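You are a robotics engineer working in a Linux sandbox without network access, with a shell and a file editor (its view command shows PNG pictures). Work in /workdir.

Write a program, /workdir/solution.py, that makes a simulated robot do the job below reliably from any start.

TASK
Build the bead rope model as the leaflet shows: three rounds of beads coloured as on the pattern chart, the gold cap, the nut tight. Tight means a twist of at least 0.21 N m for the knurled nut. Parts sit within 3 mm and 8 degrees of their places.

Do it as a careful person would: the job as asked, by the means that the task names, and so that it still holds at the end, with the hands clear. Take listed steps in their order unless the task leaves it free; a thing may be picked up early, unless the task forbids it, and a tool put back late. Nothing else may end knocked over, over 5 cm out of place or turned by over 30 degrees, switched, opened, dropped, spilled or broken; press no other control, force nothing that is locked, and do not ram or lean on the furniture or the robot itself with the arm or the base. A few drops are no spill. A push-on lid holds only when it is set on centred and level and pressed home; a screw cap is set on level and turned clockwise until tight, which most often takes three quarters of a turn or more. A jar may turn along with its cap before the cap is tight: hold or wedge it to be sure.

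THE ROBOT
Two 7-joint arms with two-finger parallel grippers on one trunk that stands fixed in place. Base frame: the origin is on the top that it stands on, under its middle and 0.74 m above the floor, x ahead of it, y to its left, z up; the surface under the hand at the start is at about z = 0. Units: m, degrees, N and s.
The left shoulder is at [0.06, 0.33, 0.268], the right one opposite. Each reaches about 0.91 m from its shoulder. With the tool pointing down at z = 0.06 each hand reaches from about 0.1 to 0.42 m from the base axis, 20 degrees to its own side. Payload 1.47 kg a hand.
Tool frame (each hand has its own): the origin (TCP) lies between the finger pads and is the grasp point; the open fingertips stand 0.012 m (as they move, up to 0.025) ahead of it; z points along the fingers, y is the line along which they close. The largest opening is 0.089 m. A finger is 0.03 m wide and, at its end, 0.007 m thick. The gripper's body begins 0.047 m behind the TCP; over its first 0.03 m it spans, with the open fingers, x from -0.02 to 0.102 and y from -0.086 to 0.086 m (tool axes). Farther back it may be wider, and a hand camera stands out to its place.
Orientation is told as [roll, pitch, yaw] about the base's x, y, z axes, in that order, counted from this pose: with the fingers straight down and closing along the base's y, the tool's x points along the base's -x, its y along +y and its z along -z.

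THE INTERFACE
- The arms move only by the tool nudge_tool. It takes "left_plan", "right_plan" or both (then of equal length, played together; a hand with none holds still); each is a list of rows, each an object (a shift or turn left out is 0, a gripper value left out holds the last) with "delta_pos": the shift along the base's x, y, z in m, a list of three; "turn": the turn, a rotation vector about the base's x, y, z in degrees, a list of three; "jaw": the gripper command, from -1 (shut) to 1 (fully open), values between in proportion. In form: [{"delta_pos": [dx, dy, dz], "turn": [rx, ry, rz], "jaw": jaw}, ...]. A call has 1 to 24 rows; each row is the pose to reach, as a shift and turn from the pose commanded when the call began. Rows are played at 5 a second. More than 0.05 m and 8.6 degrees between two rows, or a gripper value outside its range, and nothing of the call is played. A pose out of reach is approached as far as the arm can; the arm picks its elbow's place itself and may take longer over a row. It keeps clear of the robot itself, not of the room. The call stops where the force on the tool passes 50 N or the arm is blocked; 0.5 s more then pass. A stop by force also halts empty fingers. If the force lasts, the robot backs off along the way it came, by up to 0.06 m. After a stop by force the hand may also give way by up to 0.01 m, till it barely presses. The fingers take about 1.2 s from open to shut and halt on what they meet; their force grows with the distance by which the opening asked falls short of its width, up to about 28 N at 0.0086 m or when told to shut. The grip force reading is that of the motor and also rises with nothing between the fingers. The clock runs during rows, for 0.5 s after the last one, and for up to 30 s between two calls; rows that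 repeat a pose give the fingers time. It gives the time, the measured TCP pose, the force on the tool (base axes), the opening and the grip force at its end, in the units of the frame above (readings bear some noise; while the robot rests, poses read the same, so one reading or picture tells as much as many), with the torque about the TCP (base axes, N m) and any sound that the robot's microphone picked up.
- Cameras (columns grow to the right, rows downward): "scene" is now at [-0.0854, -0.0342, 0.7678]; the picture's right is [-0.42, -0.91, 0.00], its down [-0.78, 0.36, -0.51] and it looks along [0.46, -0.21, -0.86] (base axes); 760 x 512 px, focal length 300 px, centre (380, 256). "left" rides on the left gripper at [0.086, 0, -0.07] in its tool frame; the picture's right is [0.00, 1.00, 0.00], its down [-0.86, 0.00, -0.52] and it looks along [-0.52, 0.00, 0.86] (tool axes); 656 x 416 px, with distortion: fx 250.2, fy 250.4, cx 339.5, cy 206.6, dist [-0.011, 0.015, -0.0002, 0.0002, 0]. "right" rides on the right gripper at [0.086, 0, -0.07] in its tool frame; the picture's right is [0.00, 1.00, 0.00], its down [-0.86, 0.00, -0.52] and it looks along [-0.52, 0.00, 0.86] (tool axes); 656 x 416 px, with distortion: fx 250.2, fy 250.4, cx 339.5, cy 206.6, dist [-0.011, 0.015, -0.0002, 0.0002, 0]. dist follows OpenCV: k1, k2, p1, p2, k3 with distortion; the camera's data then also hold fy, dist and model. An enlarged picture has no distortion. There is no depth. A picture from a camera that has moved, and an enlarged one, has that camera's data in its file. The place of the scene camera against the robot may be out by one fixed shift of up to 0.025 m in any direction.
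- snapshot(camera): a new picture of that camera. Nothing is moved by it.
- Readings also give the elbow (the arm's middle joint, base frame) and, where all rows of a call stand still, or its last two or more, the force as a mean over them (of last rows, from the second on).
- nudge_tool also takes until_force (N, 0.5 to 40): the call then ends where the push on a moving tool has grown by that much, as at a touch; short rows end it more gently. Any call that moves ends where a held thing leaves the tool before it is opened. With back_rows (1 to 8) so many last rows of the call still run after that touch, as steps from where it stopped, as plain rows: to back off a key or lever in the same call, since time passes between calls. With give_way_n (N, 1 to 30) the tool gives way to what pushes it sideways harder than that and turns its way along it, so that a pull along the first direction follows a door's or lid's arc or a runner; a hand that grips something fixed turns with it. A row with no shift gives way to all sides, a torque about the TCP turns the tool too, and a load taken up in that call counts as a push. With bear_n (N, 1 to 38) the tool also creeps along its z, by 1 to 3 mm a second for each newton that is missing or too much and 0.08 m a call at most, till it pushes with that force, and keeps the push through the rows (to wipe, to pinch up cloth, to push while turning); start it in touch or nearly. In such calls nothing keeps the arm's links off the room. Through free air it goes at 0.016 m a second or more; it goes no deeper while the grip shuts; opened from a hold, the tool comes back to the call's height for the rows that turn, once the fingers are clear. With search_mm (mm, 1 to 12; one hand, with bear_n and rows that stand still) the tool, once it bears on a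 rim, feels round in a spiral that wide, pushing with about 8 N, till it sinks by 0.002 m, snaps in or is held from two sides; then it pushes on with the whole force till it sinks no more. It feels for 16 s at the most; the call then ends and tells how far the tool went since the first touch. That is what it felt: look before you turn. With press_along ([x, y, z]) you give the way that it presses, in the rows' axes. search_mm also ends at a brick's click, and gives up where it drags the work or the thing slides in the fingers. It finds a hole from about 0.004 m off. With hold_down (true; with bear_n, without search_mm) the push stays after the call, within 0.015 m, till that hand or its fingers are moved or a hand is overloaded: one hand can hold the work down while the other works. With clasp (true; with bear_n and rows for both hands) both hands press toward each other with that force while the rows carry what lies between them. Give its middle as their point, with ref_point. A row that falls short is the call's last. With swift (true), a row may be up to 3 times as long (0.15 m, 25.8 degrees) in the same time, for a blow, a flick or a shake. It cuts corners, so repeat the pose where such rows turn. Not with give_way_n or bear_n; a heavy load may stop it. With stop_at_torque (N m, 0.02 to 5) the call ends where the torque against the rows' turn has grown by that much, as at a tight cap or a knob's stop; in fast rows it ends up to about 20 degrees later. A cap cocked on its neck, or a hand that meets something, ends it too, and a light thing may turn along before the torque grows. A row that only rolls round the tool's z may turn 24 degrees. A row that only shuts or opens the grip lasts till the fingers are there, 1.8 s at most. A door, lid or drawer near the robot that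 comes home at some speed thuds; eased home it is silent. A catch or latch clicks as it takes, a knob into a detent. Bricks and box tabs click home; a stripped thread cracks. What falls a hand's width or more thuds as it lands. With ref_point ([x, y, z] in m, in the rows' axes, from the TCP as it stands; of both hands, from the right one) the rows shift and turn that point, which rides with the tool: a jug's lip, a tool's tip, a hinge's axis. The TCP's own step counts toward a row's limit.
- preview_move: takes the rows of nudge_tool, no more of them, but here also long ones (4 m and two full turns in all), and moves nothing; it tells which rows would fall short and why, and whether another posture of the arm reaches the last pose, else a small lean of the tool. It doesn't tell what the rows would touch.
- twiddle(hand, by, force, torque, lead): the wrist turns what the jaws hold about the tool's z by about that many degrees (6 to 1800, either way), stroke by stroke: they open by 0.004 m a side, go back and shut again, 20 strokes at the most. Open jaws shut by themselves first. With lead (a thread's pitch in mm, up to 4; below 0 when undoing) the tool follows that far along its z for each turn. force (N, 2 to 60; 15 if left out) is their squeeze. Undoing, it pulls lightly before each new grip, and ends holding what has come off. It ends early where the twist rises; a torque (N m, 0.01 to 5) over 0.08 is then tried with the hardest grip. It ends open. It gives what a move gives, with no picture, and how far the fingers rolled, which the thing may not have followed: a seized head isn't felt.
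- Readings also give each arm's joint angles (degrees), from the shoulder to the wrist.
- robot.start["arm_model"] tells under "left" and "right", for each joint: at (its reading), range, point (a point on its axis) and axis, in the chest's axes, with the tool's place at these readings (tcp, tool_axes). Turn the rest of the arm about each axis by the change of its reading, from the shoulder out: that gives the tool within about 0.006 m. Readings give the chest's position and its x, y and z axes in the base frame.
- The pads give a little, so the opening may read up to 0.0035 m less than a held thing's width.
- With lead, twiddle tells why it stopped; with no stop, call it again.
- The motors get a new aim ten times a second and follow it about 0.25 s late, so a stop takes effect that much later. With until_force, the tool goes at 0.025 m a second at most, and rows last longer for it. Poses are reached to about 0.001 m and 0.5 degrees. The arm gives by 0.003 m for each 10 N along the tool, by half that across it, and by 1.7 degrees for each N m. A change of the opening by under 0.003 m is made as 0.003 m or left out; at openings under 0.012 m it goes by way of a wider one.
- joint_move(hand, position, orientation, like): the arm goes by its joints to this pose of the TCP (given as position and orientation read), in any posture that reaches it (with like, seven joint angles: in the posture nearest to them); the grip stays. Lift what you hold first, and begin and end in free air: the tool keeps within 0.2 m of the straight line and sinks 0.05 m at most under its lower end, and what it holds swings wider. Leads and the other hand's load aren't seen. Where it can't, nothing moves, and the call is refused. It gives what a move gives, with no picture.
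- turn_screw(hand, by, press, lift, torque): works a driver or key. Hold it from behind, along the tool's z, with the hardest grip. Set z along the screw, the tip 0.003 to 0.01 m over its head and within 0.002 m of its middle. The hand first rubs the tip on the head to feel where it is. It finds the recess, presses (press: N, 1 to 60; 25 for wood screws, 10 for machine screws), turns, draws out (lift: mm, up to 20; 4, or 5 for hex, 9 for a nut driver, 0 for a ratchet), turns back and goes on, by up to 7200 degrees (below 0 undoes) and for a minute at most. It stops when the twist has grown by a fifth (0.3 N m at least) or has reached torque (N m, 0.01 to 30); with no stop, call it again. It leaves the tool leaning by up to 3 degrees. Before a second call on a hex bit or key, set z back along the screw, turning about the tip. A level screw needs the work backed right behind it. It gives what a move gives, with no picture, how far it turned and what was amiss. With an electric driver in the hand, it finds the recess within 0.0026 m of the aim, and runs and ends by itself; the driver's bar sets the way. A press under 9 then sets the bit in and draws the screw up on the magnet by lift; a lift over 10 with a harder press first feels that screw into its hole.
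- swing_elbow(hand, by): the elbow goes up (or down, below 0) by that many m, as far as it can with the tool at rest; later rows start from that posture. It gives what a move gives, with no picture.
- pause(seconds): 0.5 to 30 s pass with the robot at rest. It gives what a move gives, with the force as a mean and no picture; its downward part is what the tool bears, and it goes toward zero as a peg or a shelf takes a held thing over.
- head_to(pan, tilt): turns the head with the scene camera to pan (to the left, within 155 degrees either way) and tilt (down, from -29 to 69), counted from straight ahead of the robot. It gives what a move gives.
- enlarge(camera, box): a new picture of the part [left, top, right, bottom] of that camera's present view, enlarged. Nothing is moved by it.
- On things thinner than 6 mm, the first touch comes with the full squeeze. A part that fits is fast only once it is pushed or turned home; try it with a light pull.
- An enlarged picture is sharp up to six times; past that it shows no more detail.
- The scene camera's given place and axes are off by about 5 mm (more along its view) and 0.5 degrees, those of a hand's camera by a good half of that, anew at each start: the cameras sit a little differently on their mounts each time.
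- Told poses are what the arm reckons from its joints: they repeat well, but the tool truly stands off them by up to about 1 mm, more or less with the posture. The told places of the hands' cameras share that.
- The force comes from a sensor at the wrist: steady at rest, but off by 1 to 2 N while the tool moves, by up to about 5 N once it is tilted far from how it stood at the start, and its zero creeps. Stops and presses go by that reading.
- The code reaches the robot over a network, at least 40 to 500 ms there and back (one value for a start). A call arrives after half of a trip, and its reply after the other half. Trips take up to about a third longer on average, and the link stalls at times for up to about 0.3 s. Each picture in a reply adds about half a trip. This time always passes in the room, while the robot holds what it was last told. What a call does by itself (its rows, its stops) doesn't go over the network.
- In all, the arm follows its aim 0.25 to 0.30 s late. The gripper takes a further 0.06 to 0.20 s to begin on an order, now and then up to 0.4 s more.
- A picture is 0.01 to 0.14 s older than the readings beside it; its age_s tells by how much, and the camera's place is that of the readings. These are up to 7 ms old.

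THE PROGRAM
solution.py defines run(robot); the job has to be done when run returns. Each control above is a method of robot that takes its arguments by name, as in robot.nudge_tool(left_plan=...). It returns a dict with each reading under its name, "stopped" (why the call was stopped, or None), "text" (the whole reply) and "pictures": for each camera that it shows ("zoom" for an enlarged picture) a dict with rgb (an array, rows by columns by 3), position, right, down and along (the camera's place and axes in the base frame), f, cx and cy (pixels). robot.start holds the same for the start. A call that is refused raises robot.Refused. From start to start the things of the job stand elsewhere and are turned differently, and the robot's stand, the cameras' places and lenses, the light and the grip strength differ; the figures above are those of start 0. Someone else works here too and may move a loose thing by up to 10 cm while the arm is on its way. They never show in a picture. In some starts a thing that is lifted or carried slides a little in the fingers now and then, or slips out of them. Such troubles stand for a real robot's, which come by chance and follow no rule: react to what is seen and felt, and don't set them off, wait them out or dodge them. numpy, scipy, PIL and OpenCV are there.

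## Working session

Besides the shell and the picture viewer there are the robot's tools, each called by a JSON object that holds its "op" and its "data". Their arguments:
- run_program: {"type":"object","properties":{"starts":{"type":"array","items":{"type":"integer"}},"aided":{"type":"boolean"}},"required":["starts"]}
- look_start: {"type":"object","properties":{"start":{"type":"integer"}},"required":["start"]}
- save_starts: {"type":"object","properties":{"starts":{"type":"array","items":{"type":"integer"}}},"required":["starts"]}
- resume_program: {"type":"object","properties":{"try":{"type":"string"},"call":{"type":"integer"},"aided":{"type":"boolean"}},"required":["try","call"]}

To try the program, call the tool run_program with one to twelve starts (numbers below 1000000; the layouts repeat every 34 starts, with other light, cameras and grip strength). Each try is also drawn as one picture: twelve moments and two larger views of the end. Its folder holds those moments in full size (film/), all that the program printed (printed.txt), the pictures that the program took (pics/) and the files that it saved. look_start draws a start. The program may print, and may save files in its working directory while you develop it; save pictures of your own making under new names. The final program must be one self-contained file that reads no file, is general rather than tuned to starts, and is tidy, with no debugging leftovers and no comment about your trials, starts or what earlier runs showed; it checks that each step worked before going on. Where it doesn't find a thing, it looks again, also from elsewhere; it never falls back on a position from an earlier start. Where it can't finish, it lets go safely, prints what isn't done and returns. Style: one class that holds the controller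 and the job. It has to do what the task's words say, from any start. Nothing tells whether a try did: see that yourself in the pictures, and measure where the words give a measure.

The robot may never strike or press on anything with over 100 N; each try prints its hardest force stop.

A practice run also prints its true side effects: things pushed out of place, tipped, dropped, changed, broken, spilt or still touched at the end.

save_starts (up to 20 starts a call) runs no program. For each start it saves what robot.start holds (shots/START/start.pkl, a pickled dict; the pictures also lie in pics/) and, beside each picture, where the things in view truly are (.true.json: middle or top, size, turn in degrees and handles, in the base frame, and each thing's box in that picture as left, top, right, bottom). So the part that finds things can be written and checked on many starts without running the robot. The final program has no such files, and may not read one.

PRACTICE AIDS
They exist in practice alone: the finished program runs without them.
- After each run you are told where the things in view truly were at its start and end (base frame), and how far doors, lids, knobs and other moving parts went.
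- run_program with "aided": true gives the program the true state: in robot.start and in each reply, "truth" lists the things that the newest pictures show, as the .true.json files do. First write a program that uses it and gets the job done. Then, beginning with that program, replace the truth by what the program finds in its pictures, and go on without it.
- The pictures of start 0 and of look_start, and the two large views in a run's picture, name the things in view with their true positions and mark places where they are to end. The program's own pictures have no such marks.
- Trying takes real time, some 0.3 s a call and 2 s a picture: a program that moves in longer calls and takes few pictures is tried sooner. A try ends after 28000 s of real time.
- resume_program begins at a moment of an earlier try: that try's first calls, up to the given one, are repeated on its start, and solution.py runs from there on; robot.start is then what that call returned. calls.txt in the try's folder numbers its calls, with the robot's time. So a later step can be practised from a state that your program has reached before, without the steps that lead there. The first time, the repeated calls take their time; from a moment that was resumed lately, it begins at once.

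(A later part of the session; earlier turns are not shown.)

{"op": "run_program", "data": {"starts": [40018,40019,40020,40021,40022,40023,40024,40025,40026,40027,40028,40029]}}

```text
start 40018: the program ran to its end; ended at 1239 s after 902 calls; force stops 0; side effects: none; picture: runs/061_start40018/film.png
truly, at the start (base frame, m): pin stand middle [0.485, -0.253, 0.068], turned 133.0 degrees; pink model bead middle [0.567, -0.359, 0.011], turned 110.0 degrees; yellow model bead middle [0.594, -0.566, 0.011], turned -127.0 degrees; teal model bead middle [0.651, -0.453, 0.011], turned 54.0 degrees; pink model bead middle [0.403, -0.163, 0.011], turned 133.0 degrees; yellow model bead middle [0.206, -0.226, 0.011], turned 107.0 degrees; teal model bead middle [0.816, -0.461, 0.011], turned -133.0 degrees; teal model bead middle [0.592, -0.204, 0.011], turned -47.0 degrees; pink model bead middle [0.538, -0.506, 0.011], turned 1.0 degrees; yellow model bead middle [0.155, -0.257, 0.011], turned -147.0 degrees; teal model bead middle [0.363, -0.439, 0.011], turned -64.0 degrees; pink model bead middle [0.27, -0.355, 0.011], turned -63.0 degrees; yellow model bead middle [0.386, -0.548, 0.011], turned 101.0 degrees; yellow model bead middle [0.7, -0.295, 0.011], turned 128.0 degrees; teal model bead middle [0.287, -0.248, 0.011], turned 174.0 degrees; pink model bead middle [0.65, -0.386, 0.011], turned -137.0 degrees
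truly, at the end (base frame, m): pin stand middle [0.485, -0.253, 0.068], turned 133.0 degrees; pink model bead middle [0.507, -0.276, 0.037], turned 138.0 degrees; yellow model bead middle [0.495, -0.22, 0.059], turned -81.0 degrees; teal model bead middle [0.452, -0.261, 0.081], turned 82.0 degrees; pink model bead middle [0.463, -0.229, 0.037], turned 128.0 degrees; yellow model bead middle [0.508, -0.277, 0.081], turned -155.0 degrees; teal model bead middle [0.516, -0.245, 0.081], turned -143.0 degrees; teal model bead middle [0.475, -0.284, 0.037], turned -40.0 degrees; pink model bead middle [0.453, -0.259, 0.059], turned 30.0 degrees; yellow model bead middle [0.463, -0.229, 0.081], turned -167.0 degrees; teal model bead middle [0.462, -0.229, 0.059], turned -24.0 degrees; pink model bead middle [0.516, -0.245, 0.059], turned -33.0 degrees; yellow model bead middle [0.516, -0.246, 0.037], turned 166.0 degrees; yellow model bead middle [0.453, -0.26, 0.037], turned 151.0 degrees; teal model bead middle [0.506, -0.277, 0.059], turned 158.0 degrees; pink model bead middle [0.476, -0.285, 0.081], turned -144.0 degrees
Trying again: a part slipped out of the fingers
The bead rope model is built and its nut is tight: it bore 0.40 N m.

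start 40019: the program ran to its end; ended at 1185 s after 812 calls; force stops 0; side effects: none; picture: runs/061_start40019/film.png
truly, at the start (base frame, m): pin stand middle [0.428, -0.128, 0.068], turned -47.0 degrees; pink model bead middle [0.346, -0.518, 0.011], turned 155.0 degrees; yellow model bead middle [0.61, -0.285, 0.011], turned -57.0 degrees; teal model bead middle [0.515, -0.369, 0.011], turned -50.0 degrees; pink model bead middle [0.131, -0.204, 0.011], turned -134.0 degrees; yellow model bead middle [0.297, 0.055, 0.011], turned 169.0 degrees; teal model bead middle [0.552, -0.335, 0.011], turned 162.0 degrees; teal model bead middle [0.342, -0.226, 0.011], turned -140.0 degrees; pink model bead middle [0.67, -0.486, 0.011], turned 1.0 degrees; yellow model bead middle [0.262, -0.348, 0.011], turned 21.0 degrees; teal model bead middle [0.277, -0.251, 0.011], turned -119.0 degrees; pink model bead middle [0.46, -0.317, 0.011], turned 5.0 degrees; yellow model bead middle [0.37, -0.461, 0.011], turned -176.0 degrees; yellow model bead middle [0.507, -0.524, 0.011], turned 31.0 degrees; teal model bead middle [0.382, 0.02, 0.011], turned -167.0 degrees; pink model bead middle [0.539, -0.166, 0.011], turned 167.0 degrees
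truly, at the end (base frame, m): pin stand middle [0.428, -0.128, 0.068], turned -47.0 degrees; pink model bead middle [0.396, -0.135, 0.059], turned -147.0 degrees; yellow model bead middle [0.46, -0.12, 0.037], turned -7.0 degrees; teal model bead middle [0.395, -0.136, 0.081], turned -24.0 degrees; pink model bead middle [0.418, -0.159, 0.081], turned -169.0 degrees; yellow model bead middle [0.396, -0.135, 0.037], turned 144.0 degrees; teal model bead middle [0.405, -0.104, 0.059], turned -144.0 degrees; teal model bead middle [0.419, -0.159, 0.037], turned -127.0 degrees; pink model bead middle [0.437, -0.097, 0.081], turned 44.0 degrees; yellow model bead middle [0.405, -0.104, 0.081], turned 157.0 degrees; pink model bead middle [0.406, -0.104, 0.037], turned 48.0 degrees; yellow model bead middle [0.437, -0.096, 0.059], turned -112.0 degrees; yellow model bead middle [0.45, -0.151, 0.081], turned 108.0 degrees; teal model bead middle [0.437, -0.097, 0.037], turned 168.0 degrees; pink model bead middle [0.45, -0.152, 0.037], turned -155.0 degrees; yellow model bead middle [0.419, -0.16, 0.059], turned 91.0 degrees
The bead rope model is built and its nut is tight: it bore 0.54 N m.

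start 40020: the program ran to its end; ended at 1080 s after 797 calls; force stops 0; side effects: none; picture: runs/061_start40020/film.png
truly, at the start (base frame, m): pin stand middle [0.474, -0.219, 0.068], turned -45.0 degrees; pink model bead middle [0.488, -0.517, 0.011], turned -121.0 degrees; yellow model bead middle [0.388, -0.323, 0.011], turned -57.0 degrees; teal model bead middle [0.419, -0.438, 0.011], turned -37.0 degrees; pink model bead middle [0.393, -0.015, 0.011], turned -81.0 degrees; yellow model bead middle [0.281, -0.3, 0.011], turned 170.0 degrees; teal model bead middle [0.544, -0.319, 0.011], turned -128.0 degrees; teal model bead middle [0.546, -0.531, 0.011], turned 61.0 degrees; pink model bead middle [0.594, -0.176, 0.011], turned -72.0 degrees; yellow model bead middle [0.203, -0.046, 0.011], turned 107.0 degrees; teal model bead middle [0.312, -0.158, 0.011], turned 137.0 degrees; pink model bead middle [0.434, -0.061, 0.011], turned 76.0 degrees; yellow model bead middle [0.584, -0.352, 0.011], turned 162.0 degrees; yellow model bead middle [0.633, -0.28, 0.011], turned 97.0 degrees; teal model bead middle [0.566, -0.266, 0.011], turned 140.0 degrees; pink model bead middle [0.552, -0.444, 0.011], turned -151.0 degrees
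truly, at the end (base frame, m): pin stand middle [0.474, -0.219, 0.068], turned -45.0 degrees; pink model bead middle [0.482, -0.188, 0.081], turned -63.0 degrees; yellow model bead middle [0.442, -0.227, 0.037], turned -49.0 degrees; teal model bead middle [0.465, -0.251, 0.037], turned 8.0 degrees; pink model bead middle [0.451, -0.196, 0.037], turned -110.0 degrees; yellow model bead middle [0.497, -0.242, 0.081], turned -164.0 degrees; teal model bead middle [0.498, -0.243, 0.059], turned -107.0 degrees; teal model bead middle [0.442, -0.228, 0.081], turned 90.0 degrees; pink model bead middle [0.443, -0.227, 0.059], turned -84.0 degrees; yellow model bead middle [0.45, -0.195, 0.081], turned 72.0 degrees; teal model bead middle [0.482, -0.187, 0.037], turned 137.0 degrees; pink model bead middle [0.498, -0.243, 0.037], turned 67.0 degrees; yellow model bead middle [0.482, -0.188, 0.059], turned 176.0 degrees; yellow model bead middle [0.505, -0.211, 0.037], turned 129.0 degrees; teal model bead middle [0.45, -0.196, 0.059], turned -74.0 degrees; pink model bead middle [0.507, -0.211, 0.059], turned -113.0 degrees
The bead rope model is built and its nut is tight: it bore 0.47 N m.

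start 40021: the program ran to its end; ended at 1443 s after 861 calls; force stops 0; side effects: none; picture: runs/061_start40021/film.png
truly, at the start (base frame, m): pin stand middle [0.391, -0.193, 0.068], turned -130.0 degrees; pink model bead middle [0.536, -0.608, 0.011], turned 179.0 degrees; yellow model bead middle [0.344, -0.311, 0.011], turned -127.0 degrees; teal model bead middle [0.467, -0.464, 0.011], turned -17.0 degrees; pink model bead middle [0.214, -0.154, 0.011], turned 135.0 degrees; yellow model bead middle [0.168, -0.223, 0.011], turned 157.0 degrees; teal model bead middle [0.497, -0.293, 0.011], turned -131.0 degrees; teal model bead middle [0.384, -0.572, 0.011], turned 64.0 degrees; pink model bead middle [0.647, -0.491, 0.011], turned -167.0 degrees; yellow model bead middle [0.435, -0.321, 0.011], turned -172.0 degrees; teal model bead middle [0.193, -0.339, 0.011], turned 119.0 degrees; pink model bead middle [0.271, -0.098, 0.011], turned 20.0 degrees; yellow model bead middle [0.477, -0.382, 0.011], turned -143.0 degrees; yellow model bead middle [0.396, -0.432, 0.011], turned 160.0 degrees; teal model bead middle [0.206, 0.024, 0.011], turned -131.0 degrees; pink model bead middle [0.555, -0.453, 0.011], turned 66.0 degrees
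truly, at the end (base frame, m): pin stand middle [0.391, -0.193, 0.068], turned -131.0 degrees; pink model bead middle [0.369, -0.219, 0.081], turned -131.0 degrees; yellow model bead middle [0.358, -0.186, 0.037], turned -82.0 degrees; teal model bead middle [0.381, -0.162, 0.059], turned 52.0 degrees; pink model bead middle [0.359, -0.188, 0.059], turned 147.0 degrees; yellow model bead middle [0.379, -0.162, 0.081], turned 133.0 degrees; teal model bead middle [0.413, -0.168, 0.037], turned -88.0 degrees; teal model bead middle [0.358, -0.187, 0.081], turned 152.0 degrees; pink model bead middle [0.412, -0.168, 0.081], turned -146.0 degrees; yellow model bead middle [0.423, -0.199, 0.037], turned -120.0 degrees; teal model bead middle [0.423, -0.199, 0.081], turned 136.0 degrees; pink model bead middle [0.38, -0.161, 0.037], turned 4.0 degrees; yellow model bead middle [0.412, -0.168, 0.059], turned -105.0 degrees; yellow model bead middle [0.37, -0.218, 0.059], turned -171.0 degrees; teal model bead middle [0.401, -0.224, 0.059], turned -140.0 degrees; pink model bead middle [0.424, -0.198, 0.059], turned 118.0 degrees
The bead rope model is built and its nut is tight: it bore 0.48 N m.

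start 40022: the program ran to its end; ended at 1268 s after 831 calls; force stops 0; side effects: none; picture: runs/061_start40022/film.png
truly, at the start (base frame, m): pin stand middle [0.476, -0.298, 0.068], turned -140.0 degrees; pink model bead middle [0.593, -0.512, 0.011], turned 163.0 degrees; yellow model bead middle [0.392, -0.378, 0.011], turned -152.0 degrees; teal model bead middle [0.652, -0.396, 0.011], turned 48.0 degrees; pink model bead middle [0.025, -0.195, 0.011], turned 1.0 degrees; yellow model bead middle [0.314, -0.405, 0.011], turned -88.0 degrees; teal model bead middle [0.316, -0.482, 0.011], turned 66.0 degrees; teal model bead middle [0.503, -0.636, 0.011], turned -103.0 degrees; pink model bead middle [0.297, -0.295, 0.011], turned -135.0 degrees; yellow model bead middle [0.215, 0.075, 0.011], turned -161.0 degrees; teal model bead middle [0.24, 0.021, 0.011], turned 74.0 degrees; pink model bead middle [0.079, 0.05, 0.011], turned 56.0 degrees; yellow model bead middle [0.553, -0.578, 0.011], turned 91.0 degrees; yellow model bead middle [0.616, -0.314, 0.011], turned -103.0 degrees; teal model bead middle [0.519, -0.463, 0.011], turned -160.0 degrees; pink model bead middle [0.595, -0.23, 0.011], turned -178.0 degrees
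truly, at the end (base frame, m): pin stand middle [0.476, -0.298, 0.068], turned -140.0 degrees; pink model bead middle [0.5, -0.277, 0.059], turned -174.0 degrees; yellow model bead middle [0.45, -0.32, 0.037], turned -114.0 degrees; teal model bead middle [0.482, -0.33, 0.037], turned 80.0 degrees; pink model bead middle [0.481, -0.331, 0.081], turned -104.0 degrees; yellow model bead middle [0.471, -0.266, 0.059], turned -43.0 degrees; teal model bead middle [0.506, -0.31, 0.059], turned 120.0 degrees; teal model bead middle [0.501, -0.277, 0.081], turned -79.0 degrees; pink model bead middle [0.451, -0.319, 0.059], turned -111.0 degrees; yellow model bead middle [0.445, -0.288, 0.081], turned 143.0 degrees; teal model bead middle [0.451, -0.319, 0.081], turned 24.0 degrees; pink model bead middle [0.47, -0.266, 0.081], turned -79.0 degrees; yellow model bead middle [0.506, -0.31, 0.081], turned 178.0 degrees; yellow model bead middle [0.5, -0.277, 0.037], turned -73.0 degrees; teal model bead middle [0.471, -0.266, 0.037], turned -123.0 degrees; pink model bead middle [0.507, -0.309, 0.037], turned 170.0 degrees
Trying again: no free spot was found to put a part down
The bead rope model is built and its nut is tight: it bore 0.47 N m.

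start 40023: the program ran to its end; ended at 1251 s after 763 calls; force stops 0; side effects: none; picture: runs/061_start40023/film.png
truly, at the start (base frame, m): pin stand middle [0.488, -0.264, 0.068], turned -62.0 degrees; pink model bead middle [0.46, -0.496, 0.011], turned 138.0 degrees; yellow model bead middle [0.673, -0.536, 0.011], turned 163.0 degrees; teal model bead middle [0.655, -0.301, 0.011], turned -53.0 degrees; pink model bead middle [0.419, -0.127, 0.011], turned 28.0 degrees; yellow model bead middle [0.296, -0.218, 0.011], turned 141.0 degrees; teal model bead middle [0.55, -0.398, 0.011], turned 14.0 degrees; teal model bead middle [0.602, -0.482, 0.011], turned 51.0 degrees; pink model bead middle [0.385, -0.363, 0.011], turned 89.0 degrees; yellow model bead middle [0.148, 0.085, 0.011], turned 7.0 degrees; teal model bead middle [0.259, 0.096, 0.011], turned 135.0 degrees; pink model bead middle [0.309, -0.424, 0.011], turned -104.0 degrees; yellow model bead middle [0.522, -0.471, 0.011], turned -80.0 degrees; yellow model bead middle [0.608, -0.35, 0.011], turned 65.0 degrees; teal model bead middle [0.302, -0.297, 0.011], turned 55.0 degrees; pink model bead middle [0.338, -0.102, 0.011], turned -63.0 degrees
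truly, at the end (base frame, m): pin stand middle [0.488, -0.264, 0.068], turned -62.0 degrees; pink model bead middle [0.455, -0.263, 0.059], turned 178.0 degrees; yellow model bead middle [0.503, -0.292, 0.081], turned -88.0 degrees; teal model bead middle [0.471, -0.291, 0.037], turned -23.0 degrees; pink model bead middle [0.474, -0.235, 0.037], turned 7.0 degrees; yellow model bead middle [0.505, -0.236, 0.059], turned 122.0 degrees; teal model bead middle [0.506, -0.236, 0.037], turned 35.0 degrees; teal model bead middle [0.456, -0.263, 0.081], turned 99.0 degrees; pink model bead middle [0.504, -0.292, 0.037], turned 128.0 degrees; yellow model bead middle [0.472, -0.235, 0.081], turned -63.0 degrees; teal model bead middle [0.521, -0.265, 0.081], turned 74.0 degrees; pink model bead middle [0.505, -0.236, 0.081], turned -57.0 degrees; yellow model bead middle [0.522, -0.265, 0.037], turned -21.0 degrees; yellow model bead middle [0.455, -0.264, 0.037], turned 106.0 degrees; pink model bead middle [0.522, -0.265, 0.059], turned -82.0 degrees; yellow model bead middle [0.471, -0.291, 0.059], turned -179.0 degrees
Trying again: a part slipped out of the fingers
The bead rope model is built and its nut is tight: it bore 0.46 N m.

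start 40024: the program ran to its end; ended at 1162 s after 803 calls; force stops 0; side effects: none; picture: runs/061_start40024/film.png
truly, at the start (base frame, m): pin stand middle [0.457, -0.196, 0.068], turned 137.0 degrees; pink model bead middle [0.382, -0.462, 0.011], turned 142.0 degrees; yellow model bead middle [0.563, -0.28, 0.011], turned 28.0 degrees; teal model bead middle [0.52, -0.342, 0.011], turned -92.0 degrees; pink model bead middle [0.243, -0.051, 0.011], turned 49.0 degrees; yellow model bead middle [0.291, -0.102, 0.011], turned -86.0 degrees; teal model bead middle [0.733, -0.421, 0.011], turned 26.0 degrees; teal model bead middle [0.596, -0.449, 0.011], turned -137.0 degrees; pink model bead middle [0.638, -0.331, 0.011], turned 161.0 degrees; yellow model bead middle [0.325, -0.175, 0.011], turned -134.0 degrees; teal model bead middle [0.256, -0.145, 0.011], turned -122.0 degrees; pink model bead middle [0.105, -0.11, 0.011], turned -119.0 degrees; yellow model bead middle [0.422, -0.344, 0.011], turned 107.0 degrees; yellow model bead middle [0.516, -0.454, 0.011], turned -117.0 degrees; teal model bead middle [0.602, -0.241, 0.011], turned 166.0 degrees; pink model bead middle [0.691, -0.47, 0.011], turned 52.0 degrees
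truly, at the end (base frame, m): pin stand middle [0.457, -0.196, 0.068], turned 137.0 degrees; pink model bead middle [0.488, -0.185, 0.059], turned -152.0 degrees; yellow model bead middle [0.425, -0.206, 0.037], turned 44.0 degrees; teal model bead middle [0.463, -0.163, 0.037], turned -48.0 degrees; pink model bead middle [0.425, -0.206, 0.059], turned 17.0 degrees; yellow model bead middle [0.45, -0.227, 0.059], turned -91.0 degrees; teal model bead middle [0.489, -0.185, 0.081], turned 49.0 degrees; teal model bead middle [0.425, -0.206, 0.081], turned -114.0 degrees; pink model bead middle [0.432, -0.173, 0.037], turned -156.0 degrees; yellow model bead middle [0.488, -0.187, 0.037], turned -128.0 degrees; teal model bead middle [0.433, -0.173, 0.059], turned -156.0 degrees; yellow model bead middle [0.464, -0.163, 0.059], turned 152.0 degrees; yellow model bead middle [0.48, -0.218, 0.081], turned -67.0 degrees; teal model bead middle [0.449, -0.228, 0.037], turned -164.0 degrees; pink model bead middle [0.463, -0.163, 0.081], turned 107.0 degrees; yellow model bead middle [0.433, -0.174, 0.081], turned -46.0 degrees
The bead rope model is built and its nut is tight: it bore 0.34 N m.

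start 40025: the program ran to its end; ended at 1299 s after 804 calls; force stops 0; side effects: none; picture: runs/061_start40025/film.png
truly, at the start (base frame, m): pin stand middle [0.459, -0.252, 0.068], turned -46.0 degrees; pink model bead middle [0.442, -0.48, 0.011], turned -101.0 degrees; yellow model bead middle [0.69, -0.467, 0.011], turned -159.0 degrees; teal model bead middle [0.557, -0.414, 0.011], turned 154.0 degrees; pink model bead middle [0.53, -0.174, 0.011], turned -41.0 degrees; yellow model bead middle [0.244, 0.093, 0.011], turned 116.0 degrees; teal model bead middle [0.651, -0.396, 0.011], turned -69.0 degrees; teal model bead middle [0.491, -0.403, 0.011], turned 73.0 degrees; pink model bead middle [0.592, -0.202, 0.011], turned 81.0 degrees; yellow model bead middle [0.273, 0.031, 0.011], turned 110.0 degrees; teal model bead middle [0.374, -0.189, 0.011], turned -60.0 degrees; pink model bead middle [0.222, -0.295, 0.011], turned 112.0 degrees; yellow model bead middle [0.287, -0.225, 0.011], turned 108.0 degrees; yellow model bead middle [0.53, -0.346, 0.011], turned -51.0 degrees; teal model bead middle [0.356, -0.354, 0.011], turned -127.0 degrees; pink model bead middle [0.579, -0.299, 0.011], turned 108.0 degrees
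truly, at the end (base frame, m): pin stand middle [0.459, -0.252, 0.068], turned -46.0 degrees; pink model bead middle [0.468, -0.221, 0.081], turned -58.0 degrees; yellow model bead middle [0.449, -0.283, 0.059], turned -127.0 degrees; teal model bead middle [0.481, -0.276, 0.059], turned -165.0 degrees; pink model bead middle [0.49, -0.245, 0.059], turned -55.0 degrees; yellow model bead middle [0.435, -0.229, 0.081], turned 72.0 degrees; teal model bead middle [0.49, -0.245, 0.081], turned -48.0 degrees; teal model bead middle [0.469, -0.22, 0.037], turned 93.0 degrees; pink model bead middle [0.436, -0.228, 0.037], turned 95.0 degrees; yellow model bead middle [0.481, -0.275, 0.081], turned 60.0 degrees; teal model bead middle [0.436, -0.229, 0.059], turned -69.0 degrees; yellow model bead middle [0.491, -0.245, 0.037], turned 109.0 degrees; yellow model bead middle [0.428, -0.259, 0.037], turned -60.0 degrees; teal model bead middle [0.449, -0.283, 0.037], turned -99.0 degrees; pink model bead middle [0.482, -0.276, 0.037], turned 124.0 degrees; yellow model bead middle [0.468, -0.221, 0.059], turned 67.0 degrees
The bead rope model is built and its nut is tight: it bore 0.55 N m.

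start 40026: the program ran to its end; ended at 1225 s after 818 calls; force stops 0; side effects: none; picture: runs/061_start40026/film.png
truly, at the start (base frame, m): pin stand middle [0.522, -0.187, 0.068], turned -128.0 degrees; pink model bead middle [0.827, -0.347, 0.011], turned 50.0 degrees; yellow model bead middle [0.605, -0.596, 0.011], turned 117.0 degrees; teal model bead middle [0.712, -0.398, 0.011], turned -97.0 degrees; pink model bead middle [0.25, -0.326, 0.011], turned 47.0 degrees; yellow model bead middle [0.165, -0.02, 0.011], turned 31.0 degrees; teal model bead middle [0.677, -0.321, 0.011], turned 136.0 degrees; teal model bead middle [0.743, -0.348, 0.011], turned 136.0 degrees; pink model bead middle [0.348, -0.387, 0.011], turned -68.0 degrees; yellow model bead middle [0.192, -0.1, 0.011], turned -53.0 degrees; teal model bead middle [0.492, -0.384, 0.011], turned 18.0 degrees; pink model bead middle [0.418, -0.32, 0.011], turned -135.0 degrees; yellow model bead middle [0.678, -0.59, 0.011], turned 108.0 degrees; yellow model bead middle [0.676, -0.448, 0.011], turned 105.0 degrees; teal model bead middle [0.271, -0.17, 0.011], turned -120.0 degrees; pink model bead middle [0.414, -0.006, 0.011], turned 102.0 degrees
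truly, at the end (base frame, m): pin stand middle [0.522, -0.187, 0.068], turned -128.0 degrees; pink model bead middle [0.501, -0.212, 0.081], turned -143.0 degrees; yellow model bead middle [0.501, -0.212, 0.059], turned 175.0 degrees; teal model bead middle [0.554, -0.19, 0.081], turned -76.0 degrees; pink model bead middle [0.543, -0.16, 0.081], turned -80.0 degrees; yellow model bead middle [0.542, -0.161, 0.059], turned -3.0 degrees; teal model bead middle [0.535, -0.217, 0.059], turned -175.0 degrees; teal model bead middle [0.488, -0.182, 0.081], turned -163.0 degrees; pink model bead middle [0.554, -0.191, 0.059], turned -32.0 degrees; teal model bead middle [0.542, -0.161, 0.037], turned 66.0 degrees; pink model bead middle [0.51, -0.157, 0.037], turned -99.0 degrees; yellow model bead middle [0.509, -0.156, 0.081], turned 130.0 degrees; yellow model bead middle [0.489, -0.182, 0.037], turned 159.0 degrees; teal model bead middle [0.509, -0.157, 0.059], turned -144.0 degrees; pink model bead middle [0.489, -0.183, 0.059], turned 106.0 degrees; yellow model bead middle [0.534, -0.216, 0.081], turned -54.0 degrees
The bead rope model is built and its nut is tight: it bore 0.41 N m.

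start 40027: the program ran to its end; ended at 1303 s after 802 calls; force stops 0; side effects: none; picture: runs/061_start40027/film.png
truly, at the start (base frame, m): pin stand middle [0.474, -0.219, 0.068], turned -45.0 degrees; pink model bead middle [0.561, -0.328, 0.011], turned -49.0 degrees; yellow model bead middle [0.338, -0.259, 0.011], turned 21.0 degrees; teal model bead middle [0.541, -0.64, 0.011], turned -15.0 degrees; pink model bead middle [0.121, -0.112, 0.011], turned -1.0 degrees; yellow model bead middle [0.341, -0.391, 0.011], turned 11.0 degrees; teal model bead middle [0.629, -0.409, 0.011], turned -138.0 degrees; teal model bead middle [0.591, -0.182, 0.011], turned 132.0 degrees; pink model bead middle [0.492, -0.606, 0.011], turned -66.0 degrees; yellow model bead middle [0.213, -0.213, 0.011], turned 71.0 degrees; teal model bead middle [0.396, -0.311, 0.011], turned 5.0 degrees; pink model bead middle [0.328, -0.194, 0.011], turned 53.0 degrees; yellow model bead middle [0.738, -0.438, 0.011], turned -113.0 degrees; yellow model bead middle [0.526, -0.413, 0.011], turned -77.0 degrees; teal model bead middle [0.182, -0.093, 0.011], turned 83.0 degrees; pink model bead middle [0.516, -0.477, 0.011], turned -121.0 degrees
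truly, at the end (base frame, m): pin stand middle [0.474, -0.219, 0.068], turned -45.0 degrees; pink model bead middle [0.497, -0.243, 0.037], turned -21.0 degrees; yellow model bead middle [0.442, -0.227, 0.037], turned 0.0 degrees; teal model bead middle [0.505, -0.211, 0.081], turned -3.0 degrees; pink model bead middle [0.483, -0.188, 0.081], turned -24.0 degrees; yellow model bead middle [0.466, -0.251, 0.059], turned 52.0 degrees; teal model bead middle [0.497, -0.242, 0.059], turned -98.0 degrees; teal model bead middle [0.465, -0.251, 0.037], turned 161.0 degrees; pink model bead middle [0.466, -0.251, 0.081], turned 2.0 degrees; yellow model bead middle [0.45, -0.196, 0.081], turned 162.0 degrees; teal model bead middle [0.483, -0.187, 0.037], turned 14.0 degrees; pink model bead middle [0.45, -0.196, 0.037], turned 56.0 degrees; yellow model bead middle [0.497, -0.242, 0.081], turned -52.0 degrees; yellow model bead middle [0.483, -0.188, 0.059], turned -49.0 degrees; teal model bead middle [0.442, -0.228, 0.081], turned 31.0 degrees; pink model bead middle [0.441, -0.228, 0.059], turned -83.0 degrees
Trying again: a part slipped out of the fingers
The bead rope model is built and its nut is tight: it bore 0.35 N m.

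start 40028: the program ran to its end; ended at 1287 s after 863 calls; force stops 0; side effects: none; picture: runs/061_start40028/film.png
truly, at the start (base frame, m): pin stand middle [0.388, -0.226, 0.068], turned -44.0 degrees; pink model bead middle [0.514, -0.651, 0.011], turned 92.0 degrees; yellow model bead middle [0.552, -0.225, 0.011], turned 70.0 degrees; teal model bead middle [0.772, -0.509, 0.011], turned 159.0 degrees; pink model bead middle [0.307, -0.008, 0.011], turned -21.0 degrees; yellow model bead middle [0.429, -0.077, 0.011], turned 117.0 degrees; teal model bead middle [0.429, -0.439, 0.011], turned -166.0 degrees; teal model bead middle [0.529, -0.477, 0.011], turned -124.0 degrees; pink model bead middle [0.453, -0.36, 0.011], turned 37.0 degrees; yellow model bead middle [0.173, -0.365, 0.011], turned 163.0 degrees; teal model bead middle [0.197, -0.059, 0.011], turned 82.0 degrees; pink model bead middle [0.3, -0.37, 0.011], turned -86.0 degrees; yellow model bead middle [0.541, -0.582, 0.011], turned -169.0 degrees; yellow model bead middle [0.287, -0.303, 0.011], turned -17.0 degrees; teal model bead middle [0.234, 0.038, 0.011], turned -85.0 degrees; pink model bead middle [0.373, -0.606, 0.011], turned -85.0 degrees
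truly, at the end (base frame, m): pin stand middle [0.388, -0.226, 0.068], turned -44.0 degrees; yellow model bead middle [0.419, -0.218, 0.037], turned 121.0 degrees; teal model bead middle [0.356, -0.237, 0.081], turned -3.0 degrees; pink model bead middle [0.356, -0.235, 0.059], turned -60.0 degrees; yellow model bead middle [0.396, -0.194, 0.059], turned 8.0 degrees; teal model bead middle [0.396, -0.195, 0.037], turned -116.0 degrees; teal model bead middle [0.363, -0.204, 0.059], turned -78.0 degrees; pink model bead middle [0.412, -0.248, 0.037], turned 65.0 degrees; yellow model bead middle [0.364, -0.204, 0.081], turned -155.0 degrees; pink model bead middle [0.365, -0.203, 0.037], turned -54.0 degrees; yellow model bead middle [0.381, -0.259, 0.059], turned -93.0 degrees; yellow model bead middle [0.357, -0.235, 0.037], turned -6.0 degrees; teal model bead middle [0.412, -0.25, 0.059], turned -112.0 degrees; pink model bead middle [0.396, -0.195, 0.081], turned -18.0 degrees; yellow model bead middle [0.412, -0.25, 0.081], turned 109.0 degrees; teal model bead middle [0.419, -0.218, 0.081], turned 12.0 degrees
The bead rope model is built and its nut is tight: it bore 0.52 N m.

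start 40029: the program ran to its end; ended at 1303 s after 814 calls; force stops 0; side effects: none; picture: runs/061_start40029/film.png
truly, at the start (base frame, m): pin stand middle [0.481, -0.252, 0.068], turned -135.0 degrees; pink model bead middle [0.263, -0.23, 0.011], turned 96.0 degrees; yellow model bead middle [0.414, -0.398, 0.011], turned -11.0 degrees; teal model bead middle [0.653, -0.498, 0.011], turned -52.0 degrees; pink model bead middle [0.321, -0.201, 0.011], turned -26.0 degrees; yellow model bead middle [0.216, -0.077, 0.011], turned 55.0 degrees; teal model bead middle [0.276, -0.444, 0.011], turned 23.0 degrees; teal model bead middle [0.227, -0.164, 0.011], turned -18.0 degrees; pink model bead middle [0.336, -0.416, 0.011], turned 81.0 degrees; yellow model bead middle [0.153, -0.046, 0.011], turned 173.0 degrees; teal model bead middle [0.155, -0.127, 0.011], turned -81.0 degrees; yellow model bead middle [0.614, -0.194, 0.011], turned -114.0 degrees; yellow model bead middle [0.361, -0.3, 0.011], turned -8.0 degrees; teal model bead middle [0.219, 0.019, 0.011], turned -81.0 degrees; pink model bead middle [0.492, -0.511, 0.011], turned 119.0 degrees; yellow model bead middle [0.117, -0.192, 0.011], turned -122.0 degrees
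truly, at the end (base frame, m): pin stand middle [0.481, -0.252, 0.068], turned -135.0 degrees; pink model bead middle [0.457, -0.276, 0.059], turned 92.0 degrees; yellow model bead middle [0.504, -0.228, 0.037], turned 33.0 degrees; teal model bead middle [0.449, -0.244, 0.059], turned -6.0 degrees; pink model bead middle [0.512, -0.261, 0.037], turned -44.0 degrees; yellow model bead middle [0.472, -0.221, 0.059], turned 28.0 degrees; teal model bead middle [0.512, -0.261, 0.059], turned 78.0 degrees; teal model bead middle [0.49, -0.284, 0.037], turned -48.0 degrees; pink model bead middle [0.45, -0.244, 0.037], turned 128.0 degrees; yellow model bead middle [0.512, -0.261, 0.081], turned 130.0 degrees; teal model bead middle [0.458, -0.276, 0.081], turned -112.0 degrees; pink model bead middle [0.49, -0.284, 0.081], turned -92.0 degrees; yellow model bead middle [0.49, -0.284, 0.059], turned -98.0 degrees; yellow model bead middle [0.458, -0.277, 0.037], turned 26.0 degrees; teal model bead middle [0.503, -0.23, 0.081], turned -147.0 degrees; pink model bead middle [0.503, -0.229, 0.059], turned 159.0 degrees
The bead rope model is built and its nut is tight: it bore 0.37 N m.
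```

```bash
cd /workdir && cat t53.py && rm -f v/a.png; python3 t53.py 061; ls v/a.png; cat runs/061_start40022/printed.txt; ls runs/061_start40022
```

```text
import sys,glob,numpy as np,cv2
from PIL import Image
run=sys.argv[1]; ims=[]
for d in sorted(glob.glob('runs/%s_start*'%run)):
    f=max(glob.glob(d+'/pics/*_zoom.png'),key=lambda s:int(s.split('/')[-1].split('_')[0]))
    im=np.array(Image.open(f).convert('RGB')); h,w=im.shape[:2]
    im=im[:,(w-h)//2:(w+h)//2]; im=cv2.resize(im,(300,300),interpolation=cv2.INTER_AREA)
    im=np.uint8(255*(im/255)**0.75).copy()
    cv2.putText(im,d.split('start')[1],(4,18),0,0.6,(0,0,0),3); cv2.putText(im,d.split('start')[1],(4,18),0,0.6,(255,255,255),1)
    ims.append(im)
while len(ims)%4: ims.append(ims[0]*0)
Image.fromarray(np.vstack([np.hstack(ims[i:i+4]) for i in range(0,len(ims),4)])).save('v/a.png')
v/a.png
Trying again: no free spot was found to put a part down
The bead rope model is built and its nut is tight: it bore 0.47 N m.
calls.txt
film
film.png
pics
printed.txt
solution.py
```

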